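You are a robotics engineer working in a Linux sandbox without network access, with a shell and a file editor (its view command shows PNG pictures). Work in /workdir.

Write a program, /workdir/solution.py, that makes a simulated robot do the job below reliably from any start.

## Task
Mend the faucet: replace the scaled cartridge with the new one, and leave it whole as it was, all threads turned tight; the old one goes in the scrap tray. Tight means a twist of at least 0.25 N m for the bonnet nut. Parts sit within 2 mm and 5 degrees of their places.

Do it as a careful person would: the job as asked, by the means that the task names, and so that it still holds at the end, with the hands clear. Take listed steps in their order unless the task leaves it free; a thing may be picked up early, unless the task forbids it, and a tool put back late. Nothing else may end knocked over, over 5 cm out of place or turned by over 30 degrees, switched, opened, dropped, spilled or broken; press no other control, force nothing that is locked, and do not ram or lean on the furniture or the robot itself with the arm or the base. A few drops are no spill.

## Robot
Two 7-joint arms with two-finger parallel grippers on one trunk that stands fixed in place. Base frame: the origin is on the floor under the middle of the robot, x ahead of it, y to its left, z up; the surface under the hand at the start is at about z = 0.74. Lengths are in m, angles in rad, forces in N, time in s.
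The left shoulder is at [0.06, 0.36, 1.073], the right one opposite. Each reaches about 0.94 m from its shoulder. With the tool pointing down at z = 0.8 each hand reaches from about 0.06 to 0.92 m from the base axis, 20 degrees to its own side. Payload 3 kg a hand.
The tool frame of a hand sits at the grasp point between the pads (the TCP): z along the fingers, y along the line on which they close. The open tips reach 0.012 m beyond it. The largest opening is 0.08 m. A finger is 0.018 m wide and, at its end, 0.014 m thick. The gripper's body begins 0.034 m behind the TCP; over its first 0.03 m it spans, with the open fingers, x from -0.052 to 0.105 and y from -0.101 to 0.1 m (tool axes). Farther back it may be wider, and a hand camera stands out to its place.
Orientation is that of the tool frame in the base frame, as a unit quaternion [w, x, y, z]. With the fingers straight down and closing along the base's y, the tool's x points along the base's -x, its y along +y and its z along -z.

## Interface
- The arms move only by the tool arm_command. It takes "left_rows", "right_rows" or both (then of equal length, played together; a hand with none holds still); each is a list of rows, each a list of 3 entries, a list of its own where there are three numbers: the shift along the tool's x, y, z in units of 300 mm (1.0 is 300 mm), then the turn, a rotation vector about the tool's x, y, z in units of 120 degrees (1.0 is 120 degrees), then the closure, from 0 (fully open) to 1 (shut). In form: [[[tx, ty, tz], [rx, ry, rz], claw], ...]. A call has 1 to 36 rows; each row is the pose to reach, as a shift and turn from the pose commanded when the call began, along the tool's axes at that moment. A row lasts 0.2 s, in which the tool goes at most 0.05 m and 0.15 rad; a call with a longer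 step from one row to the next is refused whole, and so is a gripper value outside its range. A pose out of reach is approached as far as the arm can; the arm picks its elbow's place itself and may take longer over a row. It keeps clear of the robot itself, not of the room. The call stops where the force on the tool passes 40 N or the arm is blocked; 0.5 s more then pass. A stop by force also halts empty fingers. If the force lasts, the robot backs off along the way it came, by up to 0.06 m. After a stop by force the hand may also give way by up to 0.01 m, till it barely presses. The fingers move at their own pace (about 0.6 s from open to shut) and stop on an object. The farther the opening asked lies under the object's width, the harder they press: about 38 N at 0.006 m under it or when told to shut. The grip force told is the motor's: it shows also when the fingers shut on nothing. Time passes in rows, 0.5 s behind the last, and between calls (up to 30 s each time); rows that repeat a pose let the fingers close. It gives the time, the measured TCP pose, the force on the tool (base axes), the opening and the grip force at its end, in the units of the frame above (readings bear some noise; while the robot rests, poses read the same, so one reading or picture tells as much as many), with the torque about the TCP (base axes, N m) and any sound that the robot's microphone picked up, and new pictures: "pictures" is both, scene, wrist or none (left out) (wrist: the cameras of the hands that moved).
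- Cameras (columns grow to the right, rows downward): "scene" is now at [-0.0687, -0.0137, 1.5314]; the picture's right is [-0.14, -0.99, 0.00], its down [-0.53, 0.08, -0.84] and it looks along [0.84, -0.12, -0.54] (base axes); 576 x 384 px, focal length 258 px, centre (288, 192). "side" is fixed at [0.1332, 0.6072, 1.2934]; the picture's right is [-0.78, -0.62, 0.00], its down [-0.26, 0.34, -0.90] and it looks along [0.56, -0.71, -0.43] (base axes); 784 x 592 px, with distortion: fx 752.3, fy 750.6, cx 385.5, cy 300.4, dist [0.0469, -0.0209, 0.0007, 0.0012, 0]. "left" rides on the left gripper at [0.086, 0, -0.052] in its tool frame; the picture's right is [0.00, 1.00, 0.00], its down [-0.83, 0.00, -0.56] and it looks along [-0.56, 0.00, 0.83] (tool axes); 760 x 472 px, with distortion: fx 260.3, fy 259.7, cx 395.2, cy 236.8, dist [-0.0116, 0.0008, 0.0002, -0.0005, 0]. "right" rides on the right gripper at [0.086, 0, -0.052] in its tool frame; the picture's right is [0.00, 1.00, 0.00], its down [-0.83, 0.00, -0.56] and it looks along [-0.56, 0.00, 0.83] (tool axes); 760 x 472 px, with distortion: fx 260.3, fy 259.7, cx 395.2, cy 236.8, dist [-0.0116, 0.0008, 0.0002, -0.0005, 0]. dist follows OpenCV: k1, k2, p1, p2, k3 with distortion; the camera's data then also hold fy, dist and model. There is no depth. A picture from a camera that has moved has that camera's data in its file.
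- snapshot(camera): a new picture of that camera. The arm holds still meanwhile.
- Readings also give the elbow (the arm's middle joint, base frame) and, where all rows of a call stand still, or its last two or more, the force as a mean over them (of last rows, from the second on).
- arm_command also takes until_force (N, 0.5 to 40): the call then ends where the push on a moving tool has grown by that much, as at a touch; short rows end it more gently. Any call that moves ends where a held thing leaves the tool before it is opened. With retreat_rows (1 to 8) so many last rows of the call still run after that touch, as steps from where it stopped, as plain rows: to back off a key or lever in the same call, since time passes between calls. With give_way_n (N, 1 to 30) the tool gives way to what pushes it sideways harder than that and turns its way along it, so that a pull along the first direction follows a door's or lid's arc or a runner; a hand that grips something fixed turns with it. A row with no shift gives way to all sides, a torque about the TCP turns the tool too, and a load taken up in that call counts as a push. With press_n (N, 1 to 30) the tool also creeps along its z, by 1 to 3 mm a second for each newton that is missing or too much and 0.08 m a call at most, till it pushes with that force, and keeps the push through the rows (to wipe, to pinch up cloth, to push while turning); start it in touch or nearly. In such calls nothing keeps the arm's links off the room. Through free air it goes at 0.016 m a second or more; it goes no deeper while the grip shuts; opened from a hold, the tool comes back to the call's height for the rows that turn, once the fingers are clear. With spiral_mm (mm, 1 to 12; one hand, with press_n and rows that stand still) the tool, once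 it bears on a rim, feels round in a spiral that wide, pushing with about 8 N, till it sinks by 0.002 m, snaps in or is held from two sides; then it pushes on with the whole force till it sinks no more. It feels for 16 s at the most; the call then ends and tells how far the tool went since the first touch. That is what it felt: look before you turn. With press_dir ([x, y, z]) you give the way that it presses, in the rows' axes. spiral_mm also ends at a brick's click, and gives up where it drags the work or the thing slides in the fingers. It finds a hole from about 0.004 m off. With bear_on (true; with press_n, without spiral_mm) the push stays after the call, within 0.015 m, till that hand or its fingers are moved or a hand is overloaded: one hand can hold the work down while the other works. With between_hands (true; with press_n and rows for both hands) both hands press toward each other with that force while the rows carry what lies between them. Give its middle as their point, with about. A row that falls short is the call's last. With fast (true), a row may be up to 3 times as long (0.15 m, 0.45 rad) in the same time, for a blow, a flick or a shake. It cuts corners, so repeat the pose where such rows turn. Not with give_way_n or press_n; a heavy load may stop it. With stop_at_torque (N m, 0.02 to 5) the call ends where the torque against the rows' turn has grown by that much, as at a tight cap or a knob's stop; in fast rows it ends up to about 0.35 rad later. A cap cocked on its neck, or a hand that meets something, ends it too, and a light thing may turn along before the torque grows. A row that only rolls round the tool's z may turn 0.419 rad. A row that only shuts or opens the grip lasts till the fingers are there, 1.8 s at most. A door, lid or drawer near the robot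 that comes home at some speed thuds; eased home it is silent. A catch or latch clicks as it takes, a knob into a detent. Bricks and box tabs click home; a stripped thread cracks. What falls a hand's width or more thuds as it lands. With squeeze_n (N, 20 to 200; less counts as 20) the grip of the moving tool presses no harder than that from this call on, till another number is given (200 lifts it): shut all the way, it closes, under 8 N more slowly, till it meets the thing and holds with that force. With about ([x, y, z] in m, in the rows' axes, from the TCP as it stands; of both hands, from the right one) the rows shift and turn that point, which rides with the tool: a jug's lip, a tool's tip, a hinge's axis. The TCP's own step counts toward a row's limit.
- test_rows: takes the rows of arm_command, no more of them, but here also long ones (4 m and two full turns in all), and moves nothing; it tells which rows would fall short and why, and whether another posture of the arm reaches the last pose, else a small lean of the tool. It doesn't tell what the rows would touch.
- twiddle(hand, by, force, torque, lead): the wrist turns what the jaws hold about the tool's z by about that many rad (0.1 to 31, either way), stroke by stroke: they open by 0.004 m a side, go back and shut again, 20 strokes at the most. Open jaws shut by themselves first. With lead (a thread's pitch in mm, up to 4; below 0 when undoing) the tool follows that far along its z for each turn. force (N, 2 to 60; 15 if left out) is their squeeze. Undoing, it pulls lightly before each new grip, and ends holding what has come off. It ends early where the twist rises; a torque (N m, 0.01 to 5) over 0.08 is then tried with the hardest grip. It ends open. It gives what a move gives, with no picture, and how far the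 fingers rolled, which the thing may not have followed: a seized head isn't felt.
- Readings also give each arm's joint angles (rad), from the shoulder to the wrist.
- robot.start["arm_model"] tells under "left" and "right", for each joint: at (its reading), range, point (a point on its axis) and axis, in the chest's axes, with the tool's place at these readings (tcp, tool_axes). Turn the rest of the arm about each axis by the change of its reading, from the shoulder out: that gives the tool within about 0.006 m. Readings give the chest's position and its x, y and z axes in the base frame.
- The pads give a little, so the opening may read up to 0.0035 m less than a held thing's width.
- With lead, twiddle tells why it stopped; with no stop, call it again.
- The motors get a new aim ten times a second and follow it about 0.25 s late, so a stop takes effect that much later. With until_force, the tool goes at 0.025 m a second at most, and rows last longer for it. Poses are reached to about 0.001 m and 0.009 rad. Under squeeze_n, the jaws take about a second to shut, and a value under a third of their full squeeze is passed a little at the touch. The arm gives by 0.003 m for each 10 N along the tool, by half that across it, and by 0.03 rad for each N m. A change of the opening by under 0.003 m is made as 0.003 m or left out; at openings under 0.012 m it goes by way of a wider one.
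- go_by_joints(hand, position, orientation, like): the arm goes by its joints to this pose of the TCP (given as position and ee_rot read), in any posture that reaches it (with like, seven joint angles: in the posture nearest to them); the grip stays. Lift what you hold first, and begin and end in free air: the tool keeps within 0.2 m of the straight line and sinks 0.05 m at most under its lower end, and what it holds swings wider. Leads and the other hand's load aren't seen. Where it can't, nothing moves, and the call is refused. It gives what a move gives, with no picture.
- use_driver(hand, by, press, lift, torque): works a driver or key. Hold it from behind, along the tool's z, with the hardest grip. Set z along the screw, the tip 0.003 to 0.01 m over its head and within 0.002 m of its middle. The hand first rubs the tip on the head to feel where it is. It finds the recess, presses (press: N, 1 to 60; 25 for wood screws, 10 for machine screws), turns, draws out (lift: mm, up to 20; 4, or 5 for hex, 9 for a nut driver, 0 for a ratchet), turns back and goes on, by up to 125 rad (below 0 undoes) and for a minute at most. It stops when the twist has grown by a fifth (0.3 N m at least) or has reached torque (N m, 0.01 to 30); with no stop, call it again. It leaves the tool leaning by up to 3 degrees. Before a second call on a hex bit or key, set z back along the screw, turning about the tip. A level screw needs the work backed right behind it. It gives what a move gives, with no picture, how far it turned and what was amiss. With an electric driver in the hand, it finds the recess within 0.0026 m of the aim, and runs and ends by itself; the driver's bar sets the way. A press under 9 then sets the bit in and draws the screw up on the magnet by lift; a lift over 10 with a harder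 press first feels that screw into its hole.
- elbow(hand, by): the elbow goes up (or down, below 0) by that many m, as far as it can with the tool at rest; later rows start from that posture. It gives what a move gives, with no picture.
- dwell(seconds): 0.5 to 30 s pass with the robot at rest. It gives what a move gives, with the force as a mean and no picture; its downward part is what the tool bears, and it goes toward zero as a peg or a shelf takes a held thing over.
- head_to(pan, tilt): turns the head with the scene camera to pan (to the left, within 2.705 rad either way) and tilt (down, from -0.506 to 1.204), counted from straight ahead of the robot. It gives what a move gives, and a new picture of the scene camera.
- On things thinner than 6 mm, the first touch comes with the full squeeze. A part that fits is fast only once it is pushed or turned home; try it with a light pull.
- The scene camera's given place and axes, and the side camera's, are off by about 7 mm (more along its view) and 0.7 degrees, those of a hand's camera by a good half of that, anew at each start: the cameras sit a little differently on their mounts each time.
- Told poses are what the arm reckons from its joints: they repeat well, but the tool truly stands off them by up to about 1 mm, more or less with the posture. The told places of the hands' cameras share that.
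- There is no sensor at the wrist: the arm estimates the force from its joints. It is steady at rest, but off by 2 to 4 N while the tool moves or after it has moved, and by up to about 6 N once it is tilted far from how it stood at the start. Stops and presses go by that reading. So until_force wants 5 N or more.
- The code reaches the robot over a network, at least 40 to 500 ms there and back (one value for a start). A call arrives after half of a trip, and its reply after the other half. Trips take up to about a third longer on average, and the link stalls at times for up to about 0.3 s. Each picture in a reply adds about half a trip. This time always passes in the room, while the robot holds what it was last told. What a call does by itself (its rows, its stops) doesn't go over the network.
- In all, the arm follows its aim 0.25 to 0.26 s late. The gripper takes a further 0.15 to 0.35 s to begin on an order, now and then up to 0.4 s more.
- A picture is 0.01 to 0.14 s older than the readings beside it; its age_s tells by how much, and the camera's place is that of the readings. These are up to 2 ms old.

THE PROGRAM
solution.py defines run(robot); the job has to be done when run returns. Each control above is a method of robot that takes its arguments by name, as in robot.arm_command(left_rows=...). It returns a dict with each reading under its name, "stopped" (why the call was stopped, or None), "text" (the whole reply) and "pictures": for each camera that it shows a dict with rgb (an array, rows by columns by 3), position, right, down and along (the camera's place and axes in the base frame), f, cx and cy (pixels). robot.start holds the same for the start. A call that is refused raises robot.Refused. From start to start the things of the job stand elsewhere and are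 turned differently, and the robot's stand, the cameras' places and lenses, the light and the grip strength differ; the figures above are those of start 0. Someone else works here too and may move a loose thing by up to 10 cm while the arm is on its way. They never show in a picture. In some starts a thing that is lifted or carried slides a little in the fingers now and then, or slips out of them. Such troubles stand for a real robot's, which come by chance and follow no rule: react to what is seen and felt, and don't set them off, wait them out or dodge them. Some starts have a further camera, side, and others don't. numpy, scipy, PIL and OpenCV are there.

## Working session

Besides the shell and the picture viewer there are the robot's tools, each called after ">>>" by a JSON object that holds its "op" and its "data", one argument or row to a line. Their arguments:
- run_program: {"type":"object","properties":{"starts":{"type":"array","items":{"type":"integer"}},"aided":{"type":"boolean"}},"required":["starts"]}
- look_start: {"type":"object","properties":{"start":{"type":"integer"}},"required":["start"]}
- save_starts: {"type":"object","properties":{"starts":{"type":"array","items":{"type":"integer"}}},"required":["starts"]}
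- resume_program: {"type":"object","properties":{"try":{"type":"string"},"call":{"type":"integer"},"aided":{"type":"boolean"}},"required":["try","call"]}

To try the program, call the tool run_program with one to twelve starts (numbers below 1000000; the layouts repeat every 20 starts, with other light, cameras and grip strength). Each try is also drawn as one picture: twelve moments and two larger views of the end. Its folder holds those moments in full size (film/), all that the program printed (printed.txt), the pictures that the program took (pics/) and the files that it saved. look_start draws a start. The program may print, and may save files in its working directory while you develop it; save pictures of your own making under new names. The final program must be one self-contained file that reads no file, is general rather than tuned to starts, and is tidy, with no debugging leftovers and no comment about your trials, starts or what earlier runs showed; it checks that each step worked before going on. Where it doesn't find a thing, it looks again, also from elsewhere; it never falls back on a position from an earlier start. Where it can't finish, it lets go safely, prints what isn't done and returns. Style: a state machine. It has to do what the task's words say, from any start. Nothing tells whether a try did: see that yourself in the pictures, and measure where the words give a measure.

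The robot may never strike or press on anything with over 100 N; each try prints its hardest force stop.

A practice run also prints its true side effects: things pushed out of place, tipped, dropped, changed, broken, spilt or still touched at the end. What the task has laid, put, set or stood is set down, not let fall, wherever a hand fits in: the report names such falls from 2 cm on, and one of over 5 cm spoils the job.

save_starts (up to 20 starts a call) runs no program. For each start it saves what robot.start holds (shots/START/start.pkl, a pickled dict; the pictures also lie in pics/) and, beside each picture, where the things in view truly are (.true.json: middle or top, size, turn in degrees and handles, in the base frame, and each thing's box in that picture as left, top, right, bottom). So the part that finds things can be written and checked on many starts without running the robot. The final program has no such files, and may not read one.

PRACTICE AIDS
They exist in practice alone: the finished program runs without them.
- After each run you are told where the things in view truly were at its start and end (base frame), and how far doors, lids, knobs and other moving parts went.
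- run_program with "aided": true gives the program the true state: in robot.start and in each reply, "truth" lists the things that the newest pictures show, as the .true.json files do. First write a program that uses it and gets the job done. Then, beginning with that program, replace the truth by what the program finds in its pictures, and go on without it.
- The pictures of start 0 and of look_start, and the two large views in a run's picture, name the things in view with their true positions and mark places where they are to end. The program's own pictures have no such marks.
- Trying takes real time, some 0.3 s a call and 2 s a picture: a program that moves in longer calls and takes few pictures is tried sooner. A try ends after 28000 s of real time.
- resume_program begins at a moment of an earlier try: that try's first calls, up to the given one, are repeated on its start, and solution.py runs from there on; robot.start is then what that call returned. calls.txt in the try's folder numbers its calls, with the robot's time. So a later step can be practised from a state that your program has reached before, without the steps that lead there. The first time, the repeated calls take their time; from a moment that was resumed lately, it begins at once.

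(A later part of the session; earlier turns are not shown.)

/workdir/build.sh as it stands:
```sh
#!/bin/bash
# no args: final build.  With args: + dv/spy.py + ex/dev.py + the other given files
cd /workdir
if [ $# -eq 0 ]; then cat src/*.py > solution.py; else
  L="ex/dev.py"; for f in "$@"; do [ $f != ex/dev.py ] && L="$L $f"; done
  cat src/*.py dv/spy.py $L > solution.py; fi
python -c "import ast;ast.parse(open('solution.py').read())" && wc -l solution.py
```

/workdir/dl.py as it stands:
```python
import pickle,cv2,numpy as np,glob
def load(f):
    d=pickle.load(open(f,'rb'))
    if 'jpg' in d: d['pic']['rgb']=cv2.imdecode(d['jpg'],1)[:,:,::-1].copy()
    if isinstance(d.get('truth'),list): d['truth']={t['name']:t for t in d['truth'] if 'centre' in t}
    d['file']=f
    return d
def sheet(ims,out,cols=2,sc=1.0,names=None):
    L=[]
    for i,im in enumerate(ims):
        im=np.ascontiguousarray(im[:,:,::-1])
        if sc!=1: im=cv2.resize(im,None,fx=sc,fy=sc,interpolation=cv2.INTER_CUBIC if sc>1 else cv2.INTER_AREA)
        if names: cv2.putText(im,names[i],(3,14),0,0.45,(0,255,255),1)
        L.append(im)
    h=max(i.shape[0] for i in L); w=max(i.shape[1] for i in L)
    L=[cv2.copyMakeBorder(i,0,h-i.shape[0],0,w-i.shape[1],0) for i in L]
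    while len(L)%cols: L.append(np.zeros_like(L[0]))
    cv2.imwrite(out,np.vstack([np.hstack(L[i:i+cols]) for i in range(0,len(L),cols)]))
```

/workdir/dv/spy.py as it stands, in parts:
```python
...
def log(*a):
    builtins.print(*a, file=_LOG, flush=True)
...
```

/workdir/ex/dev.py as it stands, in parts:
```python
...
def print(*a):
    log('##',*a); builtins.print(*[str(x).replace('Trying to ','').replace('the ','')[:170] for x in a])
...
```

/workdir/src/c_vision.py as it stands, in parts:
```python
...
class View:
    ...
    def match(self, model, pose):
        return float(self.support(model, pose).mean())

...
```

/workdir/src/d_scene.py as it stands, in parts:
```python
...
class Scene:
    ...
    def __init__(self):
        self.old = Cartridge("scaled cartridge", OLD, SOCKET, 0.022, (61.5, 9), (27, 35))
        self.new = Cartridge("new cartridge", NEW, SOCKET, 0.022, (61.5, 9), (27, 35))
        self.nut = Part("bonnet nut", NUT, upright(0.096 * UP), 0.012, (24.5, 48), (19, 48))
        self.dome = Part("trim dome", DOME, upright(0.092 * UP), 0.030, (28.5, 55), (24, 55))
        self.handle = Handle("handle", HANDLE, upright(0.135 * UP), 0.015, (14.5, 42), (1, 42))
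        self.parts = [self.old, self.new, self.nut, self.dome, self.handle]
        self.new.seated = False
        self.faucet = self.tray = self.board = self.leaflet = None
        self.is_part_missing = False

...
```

```bash
cd /workdir && L=runs/060_start132/log.txt; n=$(grep -n 'does not go onto' $L | head -1 | cut -d: -f1); sed -n "$((n-34)),$((n+0))p" $L | grep -v ' pic ' | sed 's/j567 \[[^]]*\]//' | cut -c1-170; echo; L=runs/060_start133/log.txt; n=$(grep -n 'does not sit' $L | head -1 | cut -d: -f1); sed -n "$((n-20)),$((n+0))p" $L | grep -v ' pic ' | sed 's/j567 \[[^]]*\]//' | cut -c1-170
```

```text
  faucet True m 0.64 [732.3 -47.8 739.3] yaw 89 tilt 0 ERR [0.3 1.7 -0.7] yaw -0.6 tilt 0.0 true 0
  gap 29.0
   c199 t416 r n13  p[0.7319, -0.0461, 0.9148]  w 0.0084 F[0.0, 1.2, -0.1] Tz -0.08  
   c200 t417 r n15 {'until_force': 6} p[0.7326, -0.0471, 0.9105]  w 0.0084 F[1.3, -1.8, 1.1] Tz -0.04  stopped in row 4 (right hand): the force on the tool changed by as 
  held new cartridge m 0.61 [1.4 -0.0 63.8] lean -0.3 shift [-0.1 -0.0 0.5] rot 0 ERR [0.4 0.2 1.0] yaw 89.7 tilt 0.6 true 0
  faucet True m 0.68 [733.2 -47.9 738.9] yaw 90 tilt 0 ERR [1.2 1.6 -1.1] yaw -0.0 tilt 0.0 true 0
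  gap 23.1
   c202 t421 r n10 {'press_n': 10, 'spiral_mm': 3} p[0.7321, -0.0496, 0.9014]  w 0.0084 F[1.3, 0.1, 1.0] Tz 0.04  stopped in row 10 (right hand): it sank and bears again,
  held new cartridge m 0.51 [-1.6 0.0 64.1] lean 3.2 shift [-3.0 0.0 0.3] rot 3 ERR [0.5 3.6 1.6] yaw 89.7 tilt 4.8 true 2
  faucet True m 0.65 [732.8 -47.8 738.7] yaw 90 tilt 0 ERR [0.8 1.7 -1.3] yaw -0.0 tilt 0.0 true 0
  gap 13.9
   c204 t430 r n32 {'press_n': 8} p[0.7325, -0.0496, 0.9013]  w 0.0084 F[-0.2, 0.4, 6.7] Tz 0.13  
  held new cartridge m 0.49 [-1.7 0.0 63.9] lean 3.3 shift [-0.0 0.0 -0.1] rot 0 ERR [0.7 3.8 1.8] yaw 89.6 tilt 5.0 true 2
  faucet True m 0.64 [732.8 -47.7 739.0] yaw 90 tilt 0 ERR [0.8 1.8 -1.0] yaw -0.1 tilt 0.0 true 0
  gap 13.7
  held new cartridge m 0.49 [-1.7 0.0 63.9] lean 3.4 shift [-0.0 -0.0 -0.0] rot 0 ERR [0.9 3.8 1.8] yaw 89.6 tilt 5.1 true 2
  faucet True m 0.65 [732.8 -47.8 739.2] yaw 90 tilt 0 ERR [0.8 1.7 -0.8] yaw -0.3 tilt 0.0 true 0
  gap 13.6
   c207 t448 r n10 {'press_n': 10, 'spiral_mm': 3} p[0.73, -0.0501, 0.8999]  w 0.0084 F[4.3, -5.7, 6.8] Tz 0.02  
  held new cartridge m 0.49 [-3.1 -0.0 62.5] lean 5.5 shift [-1.4 -0.0 -1.5] rot 2 ERR [1.4 4.7 1.7] yaw 89.4 tilt 6.7 true 3
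  faucet True m 0.66 [733.1 -48.1 739.1] yaw 90 tilt 0 ERR [1.1 1.4 -0.9] yaw -0.2 tilt 0.0 true 0
  gap 13.6
   c209 t457 r n32 {'press_n': 8} p[0.7295, -0.0488, 0.9001]  w 0.0084 F[4.1, -2.4, 5.0] Tz 0.13  
  held new cartridge m 0.49 [-1.1 -0.0 62.6] lean 3.3 shift [2.0 -0.0 0.1] rot 2 ERR [1.5 3.7 2.1] yaw 90.0 tilt 5.2 true 2
  faucet True m 0.65 [732.9 -48.0 739.0] yaw 90 tilt 0 ERR [0.9 1.5 -1.0] yaw -0.3 tilt 0.0 true 0
  gap 14.0
   c211 t460 r n6  p[0.7275, -0.0459, 0.9238]  w 0.0084 F[1.9, 1.7, 0.2] Tz -0.08  
   c212 t461 r n2  p[0.7296, -0.0495, 0.9283]  w 0.0084 F[0.7, 2.0, -1.4] Tz -0.09  
## Trying to put the new cartridge in: the new cartridge does not go onto the faucet

  held trim dome m 0.76 [-3.8 -0.0 29.5] lean 8.6 shift [-0.1 0.0 0.1] rot 0 ERR [1.0 0.2 0.5] yaw -178.9 tilt 0.2 true 0
  faucet True m 0.71 [632.2 -99.6 739.3] yaw 90 tilt 0 ERR [0.2 -0.1 -0.7] yaw -0.1 tilt 0.0 true 0
  gap 37.2
   c323 t705 r n1  p[0.6331, -0.0995, 0.8961]  w 0.0543 F[-1.7, -0.8, 3.1] Tz 0.37  
   c324 t710 r n18 {'until_force': 6} p[0.6329, -0.0992, 0.863]  w 0.0542 F[0.2, -2.4, 3.1] Tz 0.24  stopped in row 17 (right hand): the force on the tool changed by as m
  held trim dome m 0.64 [-4.1 -0.0 29.5] lean 8.8 shift [-0.3 -0.0 0.0] rot 1 ERR [1.0 0.5 0.5] yaw -179.6 tilt 0.3 true 0
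  faucet True m 0.68 [632.7 -99.3 740.2] yaw 90 tilt 0 ERR [0.7 0.2 0.2] yaw 0.2 tilt 0.0 true 0
  gap 1.3
   c326 t714 r n10 {'press_n': 20} p[0.6336, -0.0985, 0.8625]  w 0.0541 F[-4.0, -4.1, 19.6] Tz 0.13  
   c327 t717 r n10 {'press_n': 30} p[0.6332, -0.0986, 0.8614]  w 0.0542 F[-10.6, -5.6, 28.3] Tz 0.27 snap 
   c328 t720 r n10 {'press_n': 15} p[0.6332, -0.0986, 0.8614]  w 0.0542 F[-6.7, -4.0, 16.7] Tz 0.18  
   c329 t723 r n10 {'press_n': 5} p[0.6332, -0.0986, 0.8614]  w 0.0542 F[-0.1, 0.9, 4.0] Tz 0.25  
   c330 t725 r n2  p[0.633, -0.099, 0.86]  w 0.0783 F[0.5, -0.5, 2.7] Tz 0.11  
   c331 t727 r n3  p[0.6361, -0.0972, 0.8845]  w 0.0783 F[0.0, -0.7, -1.4] Tz 0.18  
   c332 t728 r n2  p[0.6361, -0.0976, 0.9096]  w 0.0783 F[-0.3, -1.4, -2.3] Tz -0.18  
   c333 t730 r n2  p[0.636, -0.0975, 0.9094]  w 0.0783 F[-0.2, -1.0, -2.5] Tz -0.17  
  faucet True m 0.70 [632.4 -99.6 739.7] yaw 90 tilt 0 ERR [0.4 -0.1 -0.3] yaw -0.1 tilt 0.0 true 0
  refine trim dome r 0.71 [636.3 -98.6 827.6] yaw 89 tilt 0 ERR [4.3 0.4 -4.4] yaw -178.6 tilt 0.0 true 0
## Trying to press the trim dome on: the trim dome does not sit in its place
```

```bash
cd /workdir && python - <<'EOF'
import glob,re,numpy as np
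z=[]
for f in sorted(glob.glob('runs/0[4-6]*_start*/log.txt')):
    L=open(f).read().split('\n')
    for i,l in enumerate(L):
        if l.startswith('  refine new cartridge') and 'true 0' in l and 'ERR [' in l:
            nxt=' '.join(L[i+1:i+3]); m=re.search(r' w (0\.\d+)',nxt); w=re.findall(r' w (0\.\d+)',nxt)
            if w and min(map(float,w))<0.025 and 'pic' not in nxt: z.append((float(re.search(r'ERR \[\S+ \S+ (\S+)\]',l)[1]),min(map(float,w))))
z=np.array(z); print(len(z),'z err pct',np.percentile(z[:,0],[0,5,25,50,75,95,100]),'wide grips',z[z[:,1]>0.012])
import collections
c=collections.Counter(); n=0
for f in sorted(glob.glob('runs/0[4-6]*_start*/log.txt')):
    n+=1
    for l in open(f):
        if l.startswith('## Trying') and 'lost its hold' not in l: c[(l[13:].strip(),f.split('/')[1][:3]+'_'+f.split('start')[1].split('/')[0])]+=1
d=collections.defaultdict(list)
for (k,r),v in c.items(): d[k].append(r)
print(n,'runs')
for k,v in sorted(d.items(),key=lambda e:-len(e[1])): print(len(v),k,v[-6:])
EOF
```

```text
90 z err pct [-1.4   -1.055 -0.6   -0.3   -0.1    0.5    0.9  ] wide grips [[-1.4     0.0209]]
71 runs
4 pull the handle off: the handle is not to be found ['043_94', '049_119', '059_131', '060_137']
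2 screw the bonnet nut tight: there is no way to take the bonnet nut ['040_81', '049_111']
2 pull the trim dome off: the trim dome is not to be found ['040_89', '046_100']
2 press the handle on: the right arm met something ['043_91', '051_130']
2 put the new cartridge in: the fingers missed the new cartridge ['046_100', '060_135']
2 screw the bonnet nut tight: the bonnet nut can't be brought to its place ['049_109', '051_125']
2 screw the bonnet nut tight: the fingers missed the bonnet nut ['051_120', '051_125']
1 press the handle on: the handle can't be brought to its place ['040_85']
1 screw the bonnet nut tight: the right arm met something ['040_89']
1 screw the bonnet nut tight: row 1 steps farther than a row can; nothing moved ['041_85']
1 screw the bonnet nut tight: the right arm fell short ['041_85']
1 put the new cartridge in: there is no way to take the new cartridge ['043_90']
1 press the handle on: the left arm met something ['043_91']
1 press the trim dome on: the trim dome can't be brought to its place ['043_99']
1 pull the trim dome off: the right arm fell short ['047_101']
1 put the new cartridge in: the right arm met something ['047_101']
1 press the handle on: the handle does not sit in its place ['048_106']
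1 put the scaled cartridge in the scrap tray: the fingers missed the scaled cartridge ['048_107']
1 screw the bonnet nut tight: the bonnet nut does not stay in its place ['049_114']
1 unscrew the bonnet nut: the right arm fell short ['051_111']
1 unscrew the bonnet nut: the bonnet nut is not to be found ['051_111']
1 press the handle on: something is in the way of the handle ['051_129']
1 pull the handle off: the right arm fell short ['059_131']
1 put the new cartridge in: the new cartridge does not go onto the faucet ['060_132']
1 press the trim dome on: the trim dome does not sit in its place ['060_133']
1 press the handle on: there is no way to take the handle ['060_137']
1 press the handle on: the handle is not to be found ['060_137']
```

```bash
cd /workdir && python - <<'EOF'
import glob,re,numpy as np,collections
rows=[]
for f in sorted(glob.glob('runs/0[3-6]*_start*/log.txt')):
    L=open(f).read().split('\n'); st=''; last=None
    for i,l in enumerate(L):
        if l.startswith('== ') and 'RECOVER' not in l: st=l.split()[1]
        if l.startswith('## Trying') and 'lost its hold' in l:
            ctx=L[max(0,i-4):i]; emu=any('EMULATED' in c for c in ctx)
            ps=[re.search(r'p\[([^\]]*)\]',c) for c in ctx]; ps=[np.array(eval(p[1])) for p in ps if p]
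            if not ps: continue
            res=None
            for m in L[i+1:]:
                if 'not to be found' in m: res='LOST'; break
                if m.startswith('## Trying') and 'lost its hold' in m: break
                g=re.match(r'  examine (\w[\w ]*) \[([^\]]*)\]',m)
                if g: res=np.array(list(map(float,g[2].split())))/1000; break
            if res is None: continue
            rows.append((emu,st,ps[-1],res,f.split('/')[1]))
for emu in (False,True):
  for high in (False,True):
    R=[r for r in rows if r[0]==emu and (r[2][2]>0.87)==high]; d=[np.linalg.norm((r[3]-r[2])[:2]) for r in R if not isinstance(r[3],str)]
    print('emulated' if emu else 'real','high' if high else 'low',len(R),'lost',[(r[4],r[1]) for r in R if isinstance(r[3],str)],'dist cm pct50/75/90/100',np.round(100*np.percentile(d,[50,75,90,100])))
print(collections.Counter((r[1]) for r in rows if not r[0]))
EOF
```

```text
real low 8 lost [] dist cm pct50/75/90/100 [ 3.  9. 17. 36.]
real high 17 lost [('043_start94', 'PULL_HANDLE')] dist cm pct50/75/90/100 [ 8. 13. 16. 28.]
emulated low 46 lost [('049_start119', 'PULL_HANDLE')] dist cm pct50/75/90/100 [ 5.  9. 12. 26.]
emulated high 131 lost [('040_start89', 'PULL_DOME'), ('046_start100', 'PULL_DOME'), ('051_start111', 'UNSCREW_NUT'), ('059_start131', 'PULL_HANDLE'), ('060_start137', 'PULL_HANDLE')] dist cm pct50/75/90/100 [ 5.  9. 18. 42.]
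Counter({'SCRAP_OLD': 6, 'SEAT_NEW': 5, 'PRESS_DOME': 5, 'PULL_HANDLE': 4, 'PRESS_HANDLE': 3, 'SCREW_NUT': 2})
```

```bash
cd /workdir && sed -i 's/(61.5, 9), (27, 35))/(62, 9), (27, 35))/' src/d_scene.py && ./build.sh && diff final_053.py solution.py; awk 'length>120{print "long: "FNR}' solution.py; grep -n 'open(\|pickle\|truth\|log(' solution.py; python -m pyflakes solution.py 2>&1 | head; python -c "import solution; print('imports ok')"; cp solution.py final_061.py
```

```text
1916 solution.py
617a618
> STANDING, LYING, UPTURNED = (0,), (math.pi / 2, -math.pi / 2), (math.pi,)
738c739
<         """One that has fallen over is gripped by its rim, in line with the lever, to be turned about that."""
---
>         """One that has fallen over is best gripped by its rim, in line with the lever, to be turned about that."""
742,743c743,748
<         across = self.pose.yaw + math.pi / 2 if self.pose.tilt > 2.6 else bearing(self.pose.R[:, 2])
<         return [(*self.waist, across + round_about(2), 0)]
---
>         height, width = self.waist
>         if self.pose.tilt < 2.4:
>             return [(height, width, bearing(self.pose.R[:, 2]) + round_about(2), 0)]
>         across = self.pose.yaw + round_about(2)
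>         return [(height, width, across + math.pi / 2, 0), (height - 0.003, width, across + math.pi / 2, 0.5),
>                 *[(height + 0.004, width, across + skew, 1.5 + abs(skew)) for skew in (0, -0.6, 0.6)]]
746,747c751,758
<         """Gripped by its rim it is stood on its edge, or just over that, and tips onto its base by itself."""
<         if tilt or abs(grasp.R[1, 0]) < 0.85:
---
>         """Only a grip in line with the lever can lay it on its side.
> 
>         From that grip it is stood on its edge, or just over that, and tips onto its base by itself.
>         """
>         is_in_line = abs(grasp.R[1, 0]) > 0.85
>         if not is_in_line and tilt in LYING:
>             return []
>         if not is_in_line or tilt not in STANDING:
757,758c768,769
<         self.old = Cartridge("scaled cartridge", OLD, SOCKET, 0.022, (61.5, 9), (27, 35))
<         self.new = Cartridge("new cartridge", NEW, SOCKET, 0.022, (61.5, 9), (27, 35))
---
>         self.old = Cartridge("scaled cartridge", OLD, SOCKET, 0.022, (62, 9), (27, 35))
>         self.new = Cartridge("new cartridge", NEW, SOCKET, 0.022, (62, 9), (27, 35))
848c859
<             for lane, height in itertools.product((0, 0.015, -0.015, 0.03, -0.03, 0.06, -0.06), (0.006, 0.024)):
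---
>             for lane, height in itertools.product((0, 0.015, -0.015, 0.03, -0.03, 0.06, -0.06), (0.006, 0.015, 0.024)):
1023a1035,1036
>         if part is self.old and self.new.seated:
>             return []
1268d1280
< STANDING, LYING, UPTURNED = (0,), (math.pi / 2, -math.pi / 2), (math.pi,)
1576a1589
>         part.pose = part.pose if part.seated else None
1314:        def is_open(start, end):
1320:            if is_open(start, end):
1325:                    hand.move(next((pose for pose in across if is_open(pose, end)), across[-1]), CARRY_STEP)
python3.13: No module named pyflakes
imports ok
```

>>> {"op": "run_program", "data": {
  "starts": [300,301,302,303,304,305,306,307,308,309,310,311]
}}

```text
start 300: the program ran to its end; ended at 740 s after 427 calls; force stops 0; side effects: none; picture: runs/061_start300/film.png
truly, at the start (base frame, m): new cartridge middle [0.633, -0.238, 0.785], turned -165.0 degrees; trim dome middle [0.632, -0.099, 0.852], turned -90.0 degrees; faucet handle middle [0.632, -0.073, 0.891], turned -90.0 degrees; scrap tray top [0.707, 0.223, 0.744], turned -83.0 degrees; faucet parts board middle [0.64, -0.328, 0.746], turned -97.0 degrees; old faucet middle [0.632, -0.05, 0.797], turned -90.0 degrees; faucet leaflet middle [0.924, -0.276, 0.873], turned -92.0 degrees
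truly, at the end (base frame, m): new cartridge middle [0.631, -0.099, 0.858], turned -90.0 degrees; trim dome middle [0.632, -0.099, 0.852], turned -83.0 degrees; faucet handle middle [0.632, -0.073, 0.891], turned -89.0 degrees; scaled cartridge middle [0.699, 0.223, 0.777], turned -90.0 degrees; scrap tray top [0.707, 0.223, 0.744], turned -83.0 degrees
Trying to press the trim dome on: the trim dome does not sit in its place
Trying to press the trim dome on: the trim dome does not sit in its place
The faucet is mended.

start 301: the program ran to its end; ended at 880 s after 419 calls; force stops 0; side effects: none; picture: runs/061_start301/film.png
truly, at the start (base frame, m): new cartridge middle [0.589, -0.225, 0.785], turned 111.0 degrees; trim dome middle [0.682, -0.099, 0.852], turned -90.0 degrees; faucet handle middle [0.682, -0.073, 0.891], turned -90.0 degrees; scrap tray top [0.679, 0.245, 0.744], turned -106.0 degrees; old faucet middle [0.682, -0.05, 0.797], turned -90.0 degrees; scrap tray middle [0.679, 0.245, 0.755], turned -106.0 degrees; faucet parts board middle [0.693, -0.317, 0.746], turned -85.0 degrees
truly, at the end (base frame, m): new cartridge middle [0.681, -0.099, 0.858], turned -90.0 degrees; trim dome middle [0.682, -0.099, 0.852], turned -91.0 degrees; faucet handle middle [0.681, -0.073, 0.891], turned -89.0 degrees; scaled cartridge middle [0.681, 0.248, 0.777], turned -90.0 degrees; scrap tray top [0.679, 0.245, 0.744], turned -106.0 degrees
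Trying to put the new cartridge in: the new cartridge does not go onto the faucet
The faucet is mended.

start 302: the program ran to its end; ended at 686 s after 370 calls; force stops 0; side effects: none; picture: runs/061_start302/film.png
truly, at the start (base frame, m): new cartridge middle [0.714, -0.203, 0.785], turned 70.0 degrees; trim dome middle [0.732, -0.049, 0.852], turned -90.0 degrees; faucet handle middle [0.732, -0.023, 0.891], turned -90.0 degrees; scrap tray top [0.798, 0.286, 0.744], turned -75.0 degrees
truly, at the end (base frame, m): new cartridge middle [0.731, -0.049, 0.858], turned -91.0 degrees; trim dome middle [0.732, -0.049, 0.852], turned -92.0 degrees; faucet handle middle [0.732, -0.023, 0.891], turned -90.0 degrees; scaled cartridge middle [0.797, 0.288, 0.777], turned -90.0 degrees; scrap tray top [0.798, 0.286, 0.744], turned -75.0 degrees
The faucet is mended.

start 303: the program ran to its end; ended at 722 s after 440 calls; force stops 0; side effects: none; picture: runs/061_start303/film.png
truly, at the start (base frame, m): new cartridge middle [0.716, -0.126, 0.759], turned -170.0 degrees; trim dome middle [0.632, -0.049, 0.852], turned -90.0 degrees; faucet handle middle [0.632, -0.023, 0.891], turned -90.0 degrees; scrap tray top [0.677, 0.289, 0.744], turned -76.0 degrees; scrap tray middle [0.677, 0.289, 0.755], turned -76.0 degrees; faucet parts board middle [0.663, -0.304, 0.746], turned -80.0 degrees; old faucet middle [0.632, 0.0, 0.797], turned -90.0 degrees
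truly, at the end (base frame, m): new cartridge middle [0.631, -0.049, 0.858], turned -90.0 degrees; trim dome middle [0.632, -0.049, 0.852], turned -91.0 degrees; faucet handle middle [0.632, -0.023, 0.891], turned -89.0 degrees; scaled cartridge middle [0.677, 0.29, 0.777], turned -90.0 degrees; scrap tray top [0.677, 0.289, 0.744], turned -76.0 degrees
The faucet is mended.

start 304: the program ran to its end; ended at 838 s after 427 calls; force stops 0; side effects: none; picture: runs/061_start304/film.png
truly, at the start (base frame, m): new cartridge middle [0.882, -0.181, 0.785], turned -16.0 degrees; trim dome middle [0.732, 0.001, 0.852], turned -90.0 degrees; faucet handle middle [0.732, 0.027, 0.891], turned -90.0 degrees; scrap tray top [0.804, 0.313, 0.744], turned -84.0 degrees; faucet parts board middle [0.745, -0.228, 0.746], turned -98.0 degrees
truly, at the end (base frame, m): new cartridge middle [0.731, 0.001, 0.858], turned -87.0 degrees; trim dome middle [0.732, 0.001, 0.852], turned -90.0 degrees; faucet handle middle [0.732, 0.027, 0.891], turned -91.0 degrees; scaled cartridge middle [0.798, 0.313, 0.777], turned -90.0 degrees; scrap tray top [0.804, 0.313, 0.744], turned -84.0 degrees
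Trying to press the handle on: the right arm met something
The faucet is mended.

start 305: the program ran to its end; ended at 656 s after 366 calls; force stops 0; side effects: none; picture: runs/061_start305/film.png
truly, at the start (base frame, m): new cartridge middle [0.686, -0.206, 0.785], turned -81.0 degrees; trim dome middle [0.732, -0.049, 0.852], turned -90.0 degrees; faucet handle middle [0.732, -0.023, 0.891], turned -90.0 degrees; scrap tray top [0.793, 0.293, 0.744], turned -118.0 degrees; scrap tray middle [0.793, 0.293, 0.755], turned -118.0 degrees; old faucet middle [0.732, 0.0, 0.797], turned -90.0 degrees
truly, at the end (base frame, m): new cartridge middle [0.73, -0.049, 0.858], turned -90.0 degrees; trim dome middle [0.732, -0.049, 0.852], turned -91.0 degrees; faucet handle middle [0.732, -0.023, 0.891], turned -90.0 degrees; scaled cartridge middle [0.79, 0.296, 0.777], turned -90.0 degrees; scrap tray top [0.793, 0.293, 0.744], turned -118.0 degrees
The faucet is mended.

start 306: the program ran to its end; ended at 649 s after 375 calls; force stops 0; side effects: none; picture: runs/061_start306/film.png
truly, at the start (base frame, m): new cartridge middle [0.725, -0.179, 0.785], turned 141.0 degrees; trim dome middle [0.682, -0.049, 0.852], turned -90.0 degrees; faucet handle middle [0.682, -0.023, 0.891], turned -90.0 degrees; scrap tray top [0.675, 0.295, 0.744], turned -80.0 degrees; faucet parts board middle [0.697, -0.284, 0.746], turned -78.0 degrees; old faucet middle [0.682, 0.0, 0.797], turned -90.0 degrees; scrap tray middle [0.675, 0.295, 0.755], turned -80.0 degrees
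truly, at the end (base frame, m): new cartridge middle [0.681, -0.05, 0.858], turned -90.0 degrees; trim dome middle [0.682, -0.049, 0.852], turned -90.0 degrees; faucet handle middle [0.682, -0.023, 0.891], turned -89.0 degrees; scaled cartridge middle [0.672, 0.293, 0.777], turned -90.0 degrees; scrap tray top [0.675, 0.295, 0.744], turned -80.0 degrees
The faucet is mended.

start 307: the program ran to its end; ended at 708 s after 366 calls; force stops 0; side effects: none; picture: runs/061_start307/film.png
truly, at the start (base frame, m): new cartridge middle [0.718, -0.228, 0.785], turned 152.0 degrees; trim dome middle [0.632, -0.049, 0.852], turned -90.0 degrees; faucet handle middle [0.632, -0.023, 0.891], turned -90.0 degrees; scrap tray top [0.627, 0.257, 0.744], turned -116.0 degrees; scrap tray middle [0.627, 0.257, 0.755], turned -116.0 degrees; old faucet middle [0.632, 0.0, 0.797], turned -90.0 degrees; faucet parts board middle [0.645, -0.305, 0.746], turned -72.0 degrees
truly, at the end (base frame, m): new cartridge middle [0.631, -0.049, 0.858], turned -90.0 degrees; trim dome middle [0.632, -0.049, 0.852], turned -91.0 degrees; faucet handle middle [0.631, -0.023, 0.891], turned -88.0 degrees; scaled cartridge middle [0.629, 0.256, 0.777], turned -90.0 degrees; scrap tray top [0.627, 0.257, 0.744], turned -116.0 degrees
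The faucet is mended.

start 308: the program ran to its end; ended at 759 s after 366 calls; force stops 0; side effects: none; picture: runs/061_start308/film.png
truly, at the start (base frame, m): new cartridge middle [0.706, -0.274, 0.785], turned 96.0 degrees; trim dome middle [0.682, -0.049, 0.852], turned -90.0 degrees; faucet handle middle [0.682, -0.023, 0.891], turned -90.0 degrees; scrap tray top [0.689, 0.299, 0.744], turned -90.0 degrees; scrap tray middle [0.689, 0.299, 0.755], turned -90.0 degrees; faucet parts board middle [0.702, -0.275, 0.746], turned -90.0 degrees; old faucet middle [0.682, 0.0, 0.797], turned -90.0 degrees
truly, at the end (base frame, m): new cartridge middle [0.68, -0.05, 0.858], turned -90.0 degrees; trim dome middle [0.682, -0.049, 0.852], turned -90.0 degrees; faucet handle middle [0.681, -0.023, 0.891], turned -89.0 degrees; scaled cartridge middle [0.689, 0.302, 0.777], turned -90.0 degrees; scrap tray top [0.689, 0.299, 0.744], turned -90.0 degrees
The faucet is mended.

start 309: the program ran to its end; ended at 661 s after 402 calls; force stops 0; side effects: none; picture: runs/061_start309/film.png
truly, at the start (base frame, m): new cartridge middle [0.836, -0.174, 0.785], turned 86.0 degrees; trim dome middle [0.732, 0.001, 0.852], turned -90.0 degrees; faucet handle middle [0.732, 0.027, 0.891], turned -90.0 degrees; scaled cartridge middle [0.731, 0.001, 0.858], turned -90.0 degrees; scrap tray top [0.766, 0.29, 0.744], turned -67.0 degrees; faucet parts board middle [0.742, -0.252, 0.746], turned -98.0 degrees; old faucet middle [0.732, 0.05, 0.797], turned -90.0 degrees; scrap tray middle [0.766, 0.29, 0.755], turned -67.0 degrees
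truly, at the end (base frame, m): new cartridge middle [0.73, 0.001, 0.858], turned -90.0 degrees; trim dome middle [0.732, 0.001, 0.852], turned -90.0 degrees; faucet handle middle [0.732, 0.027, 0.891], turned -90.0 degrees; scaled cartridge middle [0.789, 0.299, 0.777], turned -90.0 degrees; scrap tray top [0.766, 0.29, 0.744], turned -67.0 degrees
The faucet is mended.

start 310: the program ran to its end; ended at 631 s after 362 calls; force stops 0; side effects: none; picture: runs/061_start310/film.png
truly, at the start (base frame, m): new cartridge middle [0.583, -0.307, 0.785], turned 179.0 degrees; trim dome middle [0.632, -0.049, 0.852], turned -90.0 degrees; faucet handle middle [0.632, -0.023, 0.891], turned -90.0 degrees; scrap tray top [0.644, 0.255, 0.744], turned -92.0 degrees; scrap tray middle [0.644, 0.255, 0.755], turned -92.0 degrees; old faucet middle [0.632, 0.0, 0.797], turned -90.0 degrees
truly, at the end (base frame, m): new cartridge middle [0.631, -0.049, 0.858], turned -90.0 degrees; trim dome middle [0.632, -0.049, 0.852], turned -90.0 degrees; faucet handle middle [0.631, -0.023, 0.891], turned -89.0 degrees; scaled cartridge middle [0.645, 0.257, 0.777], turned -90.0 degrees; scrap tray top [0.644, 0.255, 0.744], turned -92.0 degrees
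The faucet is mended.

start 311: the program ran to its end; ended at 692 s after 410 calls; force stops 0; side effects: none; picture: runs/061_start311/film.png
truly, at the start (base frame, m): new cartridge middle [0.622, -0.188, 0.785], turned 13.0 degrees; trim dome middle [0.682, -0.049, 0.852], turned -90.0 degrees; faucet handle middle [0.682, -0.023, 0.891], turned -90.0 degrees; scrap tray top [0.672, 0.267, 0.744], turned -108.0 degrees; scrap tray middle [0.672, 0.267, 0.755], turned -108.0 degrees; old faucet middle [0.682, 0.0, 0.797], turned -90.0 degrees; faucet parts board middle [0.679, -0.299, 0.746], turned -102.0 degrees
truly, at the end (base frame, m): new cartridge middle [0.681, -0.049, 0.858], turned -90.0 degrees; trim dome middle [0.682, -0.049, 0.852], turned -23.0 degrees; faucet handle middle [0.682, -0.023, 0.891], turned -89.0 degrees; scaled cartridge middle [0.671, 0.267, 0.777], turned -89.0 degrees; scrap tray top [0.672, 0.267, 0.744], turned -108.0 degrees
Trying to press the trim dome on: the trim dome does not go onto the faucet
The faucet is mended.
```

```bash
cd /workdir; ./build.sh ex/dev.py; for s in 300 301 304 311; do echo $s $(ls runs/061_start$s/pics/*.png | wc -l); done
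```

```text
2033 solution.py
300 97
301 97
304 94
311 94
```

>>> {"op": "run_program", "data": {
  "starts": [300,301,304,311],
  "aided": true
}}

```text
start 300: the program ran to its end; ended at 717 s after 382 calls; force stops 0; side effects: none; picture: runs/062_start300/film.png
truly, at the start (base frame, m): new cartridge middle [0.633, -0.238, 0.785], turned -165.0 degrees; trim dome middle [0.632, -0.099, 0.852], turned -90.0 degrees; faucet handle middle [0.632, -0.073, 0.891], turned -90.0 degrees; scrap tray top [0.707, 0.223, 0.744], turned -83.0 degrees; faucet parts board middle [0.64, -0.328, 0.746], turned -97.0 degrees; old faucet middle [0.632, -0.05, 0.797], turned -90.0 degrees; faucet leaflet middle [0.924, -0.276, 0.873], turned -92.0 degrees
truly, at the end (base frame, m): new cartridge middle [0.631, -0.099, 0.858], turned -91.0 degrees; trim dome middle [0.632, -0.099, 0.852], turned 1.0 degrees; faucet handle middle [0.631, -0.073, 0.891], turned -88.0 degrees; scaled cartridge middle [0.699, 0.223, 0.777], turned -90.0 degrees; scrap tray top [0.707, 0.223, 0.744], turned -83.0 degrees
The faucet is mended.
[t 716 calls 382 pics 84 cpu 122]

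start 301: the program ran to its end; ended at 733 s after 371 calls; force stops 0; side effects: none; picture: runs/062_start301/film.png
truly, at the start (base frame, m): new cartridge middle [0.589, -0.225, 0.785], turned 111.0 degrees; trim dome middle [0.682, -0.099, 0.852], turned -90.0 degrees; faucet handle middle [0.682, -0.073, 0.891], turned -90.0 degrees; scrap tray top [0.679, 0.245, 0.744], turned -106.0 degrees; old faucet middle [0.682, -0.05, 0.797], turned -90.0 degrees; scrap tray middle [0.679, 0.245, 0.755], turned -106.0 degrees; faucet parts board middle [0.693, -0.317, 0.746], turned -85.0 degrees
truly, at the end (base frame, m): new cartridge middle [0.68, -0.099, 0.858], turned -91.0 degrees; trim dome middle [0.682, -0.099, 0.852], turned -90.0 degrees; faucet handle middle [0.681, -0.073, 0.891], turned -89.0 degrees; scaled cartridge middle [0.679, 0.248, 0.777], turned -90.0 degrees; scrap tray top [0.679, 0.245, 0.744], turned -106.0 degrees
The faucet is mended.
[t 733 calls 371 pics 78 cpu 74]

start 304: the program ran to its end; ended at 819 s after 423 calls; force stops 0; side effects: none; picture: runs/062_start304/film.png
truly, at the start (base frame, m): new cartridge middle [0.882, -0.181, 0.785], turned -16.0 degrees; trim dome middle [0.732, 0.001, 0.852], turned -90.0 degrees; faucet handle middle [0.732, 0.027, 0.891], turned -90.0 degrees; scrap tray top [0.804, 0.313, 0.744], turned -84.0 degrees; faucet parts board middle [0.745, -0.228, 0.746], turned -98.0 degrees
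truly, at the end (base frame, m): new cartridge middle [0.731, 0.001, 0.858], turned -88.0 degrees; trim dome middle [0.732, 0.001, 0.852], turned -90.0 degrees; faucet handle middle [0.732, 0.027, 0.891], turned -90.0 degrees; scaled cartridge middle [0.802, 0.312, 0.761], turned 150.0 degrees; scrap tray top [0.804, 0.313, 0.744], turned -84.0 degrees
put scaled cartridge in scrap tray: left hand lost its hold
The faucet is mended.
[t 819 calls 423 pics 89 cpu 93]

start 311: the program ran to its end; ended at 875 s after 493 calls; force stops 0; side effects: none; picture: runs/062_start311/film.png
truly, at the start (base frame, m): new cartridge middle [0.622, -0.188, 0.785], turned 13.0 degrees; trim dome middle [0.682, -0.049, 0.852], turned -90.0 degrees; faucet handle middle [0.682, -0.023, 0.891], turned -90.0 degrees; scrap tray top [0.672, 0.267, 0.744], turned -108.0 degrees; scrap tray middle [0.672, 0.267, 0.755], turned -108.0 degrees; old faucet middle [0.682, 0.0, 0.797], turned -90.0 degrees; faucet parts board middle [0.679, -0.299, 0.746], turned -102.0 degrees
truly, at the end (base frame, m): new cartridge middle [0.681, -0.049, 0.858], turned -90.0 degrees; trim dome middle [0.682, -0.049, 0.852], turned -90.0 degrees; faucet handle middle [0.682, -0.023, 0.891], turned -90.0 degrees; scaled cartridge middle [0.67, 0.268, 0.777], turned -90.0 degrees; scrap tray top [0.672, 0.267, 0.744], turned -108.0 degrees
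pull handle off: right hand lost its hold
press handle on: handle does not sit in its place
The faucet is mended.
[t 875 calls 493 pics 107 cpu 122]
```

```bash
cd /workdir && L=runs/062_start311/log.txt; n=$(grep -n 'does not sit' $L | head -1 | cut -d: -f1); sed -n "$((n-17)),$((n+0))p" $L | grep -v ' pic ' | sed 's/j567 \[[^]]*\]//' | cut -c1-150; echo; grep -v '^   c' runs/062_start300/log.txt | grep 'dome\|==' | cut -c1-130 | sed -n '1,32p' | awk 'NR<10 || NR>14' | head -26; python - <<'EOF'
import glob,json
for s in (300,301,304,311):
    F=sorted(glob.glob(f'/workdir/runs/061_start{s}/pics/*_*t.json'))
    print(s,' '.join(f"{f.split('/')[-1][:3]}:{json.load(open(f))['position'][0]:.2f},{json.load(open(f))['position'][2]:.3f}" for f in F[{300:66,301:30,304:70,311:60}[s]:][:22]))
EOF
```

```text
   c443 t783 r n1  p[0.6831, -0.0491, 0.9084]  w 0.0421 F[-0.7, 0.0, -0.6] Tz 0.07  
   c444 t786 r n12 {'until_force': 6} p[0.6825, -0.05, 0.8922]  w 0.0421 F[-0.6, 1.1, 0.5] Tz -0.08  stopped in row 9 (right hand): the force on the t
  held handle m 0.55 [0.0 0.0 15.5] lean -0.1 shift [0.2 -0.0 -0.1] rot 0 ERR [1.0 -1.3 0.5] yaw 0.9 tilt 0.1 true 0
  faucet True m 0.64 [682.8 -50.2 737.8] yaw 90 tilt 0 ERR [0.8 -0.7 -2.2] yaw -0.2 tilt 0.0 true 0
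  gap 3.7
   c446 t789 r n10 {'press_n': 20} p[0.6826, -0.0498, 0.8919]  w 0.0421 F[-6.8, -0.9, 19.6] Tz -0.03  
   c447 t792 r n10 {'press_n': 30} p[0.6825, -0.0502, 0.8906]  w 0.0421 F[-8.8, -2.0, 28.9] Tz 0.0 snap 
   c448 t794 r n10 {'press_n': 15} p[0.6825, -0.0502, 0.8906]  w 0.0421 F[-4.3, -0.6, 13.7] Tz 0.0  
   c449 t797 r n10 {'press_n': 5} p[0.6825, -0.0502, 0.8906]  w 0.0421 F[-1.2, 0.2, 4.2] Tz 0.0  
   c450 t798 r n2  p[0.6825, -0.0503, 0.8906]  w 0.066 F[-0.4, 0.2, 0.4] Tz -0.05  
   c451 t800 r n3  p[0.683, -0.05, 0.9136]  w 0.066 F[-0.3, 0.1, 0.3] Tz -0.01  
   c452 t800 r n2  p[0.683, -0.0501, 0.9386]  w 0.066 F[-0.2, -0.7, 0.2] Tz -0.07  
   c453 t802 r n2  p[0.6829, -0.0501, 0.9386]  w 0.08 F[-0.3, -0.8, 0.2] Tz -0.07  
  faucet True m 0.67 [682.8 -50.8 735.7] yaw 90 tilt 0 ERR [0.8 -1.3 -4.3] yaw -0.4 tilt 0.0 true 0
  refine handle r 0.60 [682.5 -48.6 876.6] yaw 90 tilt 0 ERR [1.0 0.4 1.6] yaw 1.2 tilt 0.0 true 0
## Trying to press the handle on: the handle does not sit in its place

== SURVEY t 0.0
== PULL_HANDLE t 47.3
== PULL_DOME t 91.6
  plan right trim dome ('[632.7 -97.6 861.0] yaw 30 tilt 0', np.float64(0.079)) 0.2s
  plan right trim dome ('[632.6 -98.3 860.3] yaw 30 tilt 0', np.float64(0.079)) 0.2s
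  held trim dome m 0.72 [0.4 -0.0 29.1] lean 0.2 shift [0.1 -0.0 0.3] rot 0 ERR [-0.4 0.5 0.6] yaw -179.8 tilt 0.3 true 0
  held trim dome m 0.74 [0.5 -0.0 29.0] lean 0.2 shift [0.0 -0.0 -0.1] rot 0 ERR [0.7 1.4 0.1] yaw -179.4 tilt 0.4 true 0
  held trim dome m 0.69 [0.2 -0.0 29.0] lean 0.7 shift [-0.2 0.0 0.0] rot 0 ERR [0.6 1.1 0.2] yaw -179.6 tilt 0.4 true 0
  refine trim dome r 0.68 [442.5 -196.8 739.7] yaw 89 tilt 0 ERR [0.5 1.2 -0.3] yaw -179.6 tilt 0.0 true 0
  plan right trim dome ('[442.5 -196.8 769.4] yaw 29 tilt 9', np.float64(0.079)) 0.1s
  refine trim dome r 0.13 [445.8 -184.9 751.0] yaw 89 tilt 0 ERR [51.8 -71.9 11.0] yaw 178.4 tilt 0.0 true 0
  candidates trim dome ['[625.3 27.6 767.6] yaw 12 tilt 65', '[400.4 -121.3 750.8] yaw 120 tilt 21', '[1011.0 -11.0 757.1] yaw -10
  refine trim dome r 0.19 [602.3 43.5 763.7] yaw 9 tilt 61 ERR [208.3 156.5 23.7] yaw 97.7 tilt 60.9 true 0
  refine trim dome r 0.16 [648.7 -15.5 804.7] yaw -59 tilt 153 ERR [254.7 97.5 64.7] yaw 30.0 tilt 153.1 true 0
  refine trim dome r 0.39 [599.1 44.0 772.6] yaw 0 tilt 61 ERR [205.1 157.0 32.6] yaw 89.3 tilt 61.2 true 0
  refine trim dome r 0.09 [652.9 52.2 780.0] yaw 5 tilt 120 ERR [258.9 165.2 40.0] yaw 93.5 tilt 119.9 true 0
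  refine trim dome r 0.52 [648.0 14.4 783.3] yaw -95 tilt 55 ERR [254.0 127.4 43.3] yaw -5.6 tilt 55.2 true 0
  refine trim dome r 0.30 [644.6 -20.9 796.7] yaw -104 tilt 120 ERR [250.6 92.1 56.7] yaw -14.6 tilt 120.2 true 0
  refine trim dome r 0.26 [664.3 -9.6 770.8] yaw 123 tilt 34 ERR [270.3 103.4 30.8] yaw -148.1 tilt 33.5 true 0
  examine trim dome None None 8.9s
  refine trim dome r 0.43 [395.7 -121.5 745.1] yaw 115 tilt 12 ERR [1.7 -8.5 5.1] yaw -156.4 tilt 11.5 true 0
  refine trim dome r 0.74 [395.6 -112.1 739.2] yaw 0 tilt 0 ERR [1.6 0.9 -0.8] yaw 89.1 tilt 0.0 true 0
  refine trim dome r 0.33 [400.7 -124.6 750.4] yaw 147 tilt 23 ERR [6.7 -11.6 10.4] yaw -124.0 tilt 23.4 true 0
  refine trim dome r 0.33 [395.4 -115.1 779.4] yaw -179 tilt 178 ERR [1.4 -2.1 39.4] yaw -90.5 tilt 177.8 true 0
  refine trim dome r 0.72 [395.6 -112.1 739.1] yaw 0 tilt 0 ERR [1.6 0.9 -0.9] yaw 89.0 tilt 0.0 true 0
  refine trim dome r 0.34 [395.4 -115.2 779.4] yaw 179 tilt 178 ERR [1.4 -2.2 39.4] yaw -91.6 tilt 177.8 true 0
300 358:0.57,0.959 362:0.57,0.923 371:0.58,0.969 374:0.57,0.965 379:0.57,0.916 384:0.57,0.994 386:0.57,1.000 389:0.57,0.959 392:0.57,0.925 402:0.57,0.970 405:0.57,0.967 407:0.57,0.953 411:0.57,0.904 416:0.56,0.980 418:0.56,0.985 422:0.56,0.946 425:0.56,0.911 434:0.56,0.958 437:0.48,0.852 442:0.48,0.800 446:0.48,0.827 449:0.63,0.971
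301 169:0.54,0.836 172:0.54,0.810 177:0.54,0.861 183:0.41,1.121 185:0.60,0.988 190:0.60,0.938 195:0.60,1.018 200:0.60,0.897 203:0.60,0.857 209:0.60,0.907 214:0.51,0.915 219:0.51,0.867 222:0.51,0.891 227:0.77,0.980 230:0.77,0.967 234:0.68,0.955 237:0.68,0.951 239:0.68,0.951 240:0.68,0.951 243:0.68,0.946 245:0.68,0.946 250:0.53,0.879
304 377:0.67,0.949 381:0.67,0.915 389:0.67,0.959 393:0.58,0.857 403:0.55,0.856 406:0.41,1.122 409:0.49,0.924 413:0.58,0.885 429:0.41,1.122 432:0.49,0.924 436:0.58,0.886 441:0.56,0.845 445:0.56,0.793 449:0.56,0.820 453:0.67,0.966 456:0.67,0.952 459:0.67,0.932 469:0.66,0.976 471:0.41,1.122 474:0.41,1.123 475:0.41,1.122 476:0.41,1.123
311 337:0.64,0.962 342:0.37,0.869 346:0.37,0.820 350:0.37,0.846 354:0.62,0.990 358:0.62,0.948 361:0.62,0.914 363:0.62,0.913 364:0.62,0.913 366:0.62,0.913 372:0.36,0.841 381:0.41,1.121 385:0.34,0.923 387:0.41,0.924 389:0.37,0.869 393:0.37,0.821 397:0.37,0.845 400:0.75,0.989 404:0.75,0.948 407:0.74,0.914 416:0.74,0.960 420:0.53,0.855
```

```bash
cd /workdir && python - <<'EOF'
from dl import *
ims=[];names=[]
for s,ns in ((311,(350,354,361,366)),(304,(393,403,409,413)),(301,(227,234,239,245)),(300,(379,384,411,416))):
    for n in ns:
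        im=cv2.imread(f'runs/061_start{s}/pics/{n}_right.png')[:,:,::-1]; ims.append(im[130:430,220:570]); names.append(f'{s}:{n}')
sheet(ims,'v/h.png',4,1.0,names)
EOF
sed -n '/^3[3-9][0-9] /p' runs/061_start304/calls.txt | sed -n '25,50p' | tr '\n' ';'
```

```text
354 656.5 s arm_command;355 663.3 s dwell;356 665.0 s arm_command;357 665.2 s snapshot;358 667.3 s arm_command;359 670.1 s arm_command;360 670.4 s snapshot;361 682.5 s arm_command;362 683.7 s arm_command;363 684.0 s snapshot;364 685.1 s arm_command;365 688.5 s arm_command;366 689.6 s arm_command;367 689.9 s snapshot;368 705.6 s arm_command;369 706.6 s arm_command;370 711.2 s arm_command;371 712.2 s arm_command;372 714.7 s arm_command;373 718.0 s arm_command;374 721.6 s arm_command;375 723.6 s arm_command;376 726.9 s arm_command;377 728.9 s arm_command;378 730.0 s arm_command;379 734.2 s arm_command;
```

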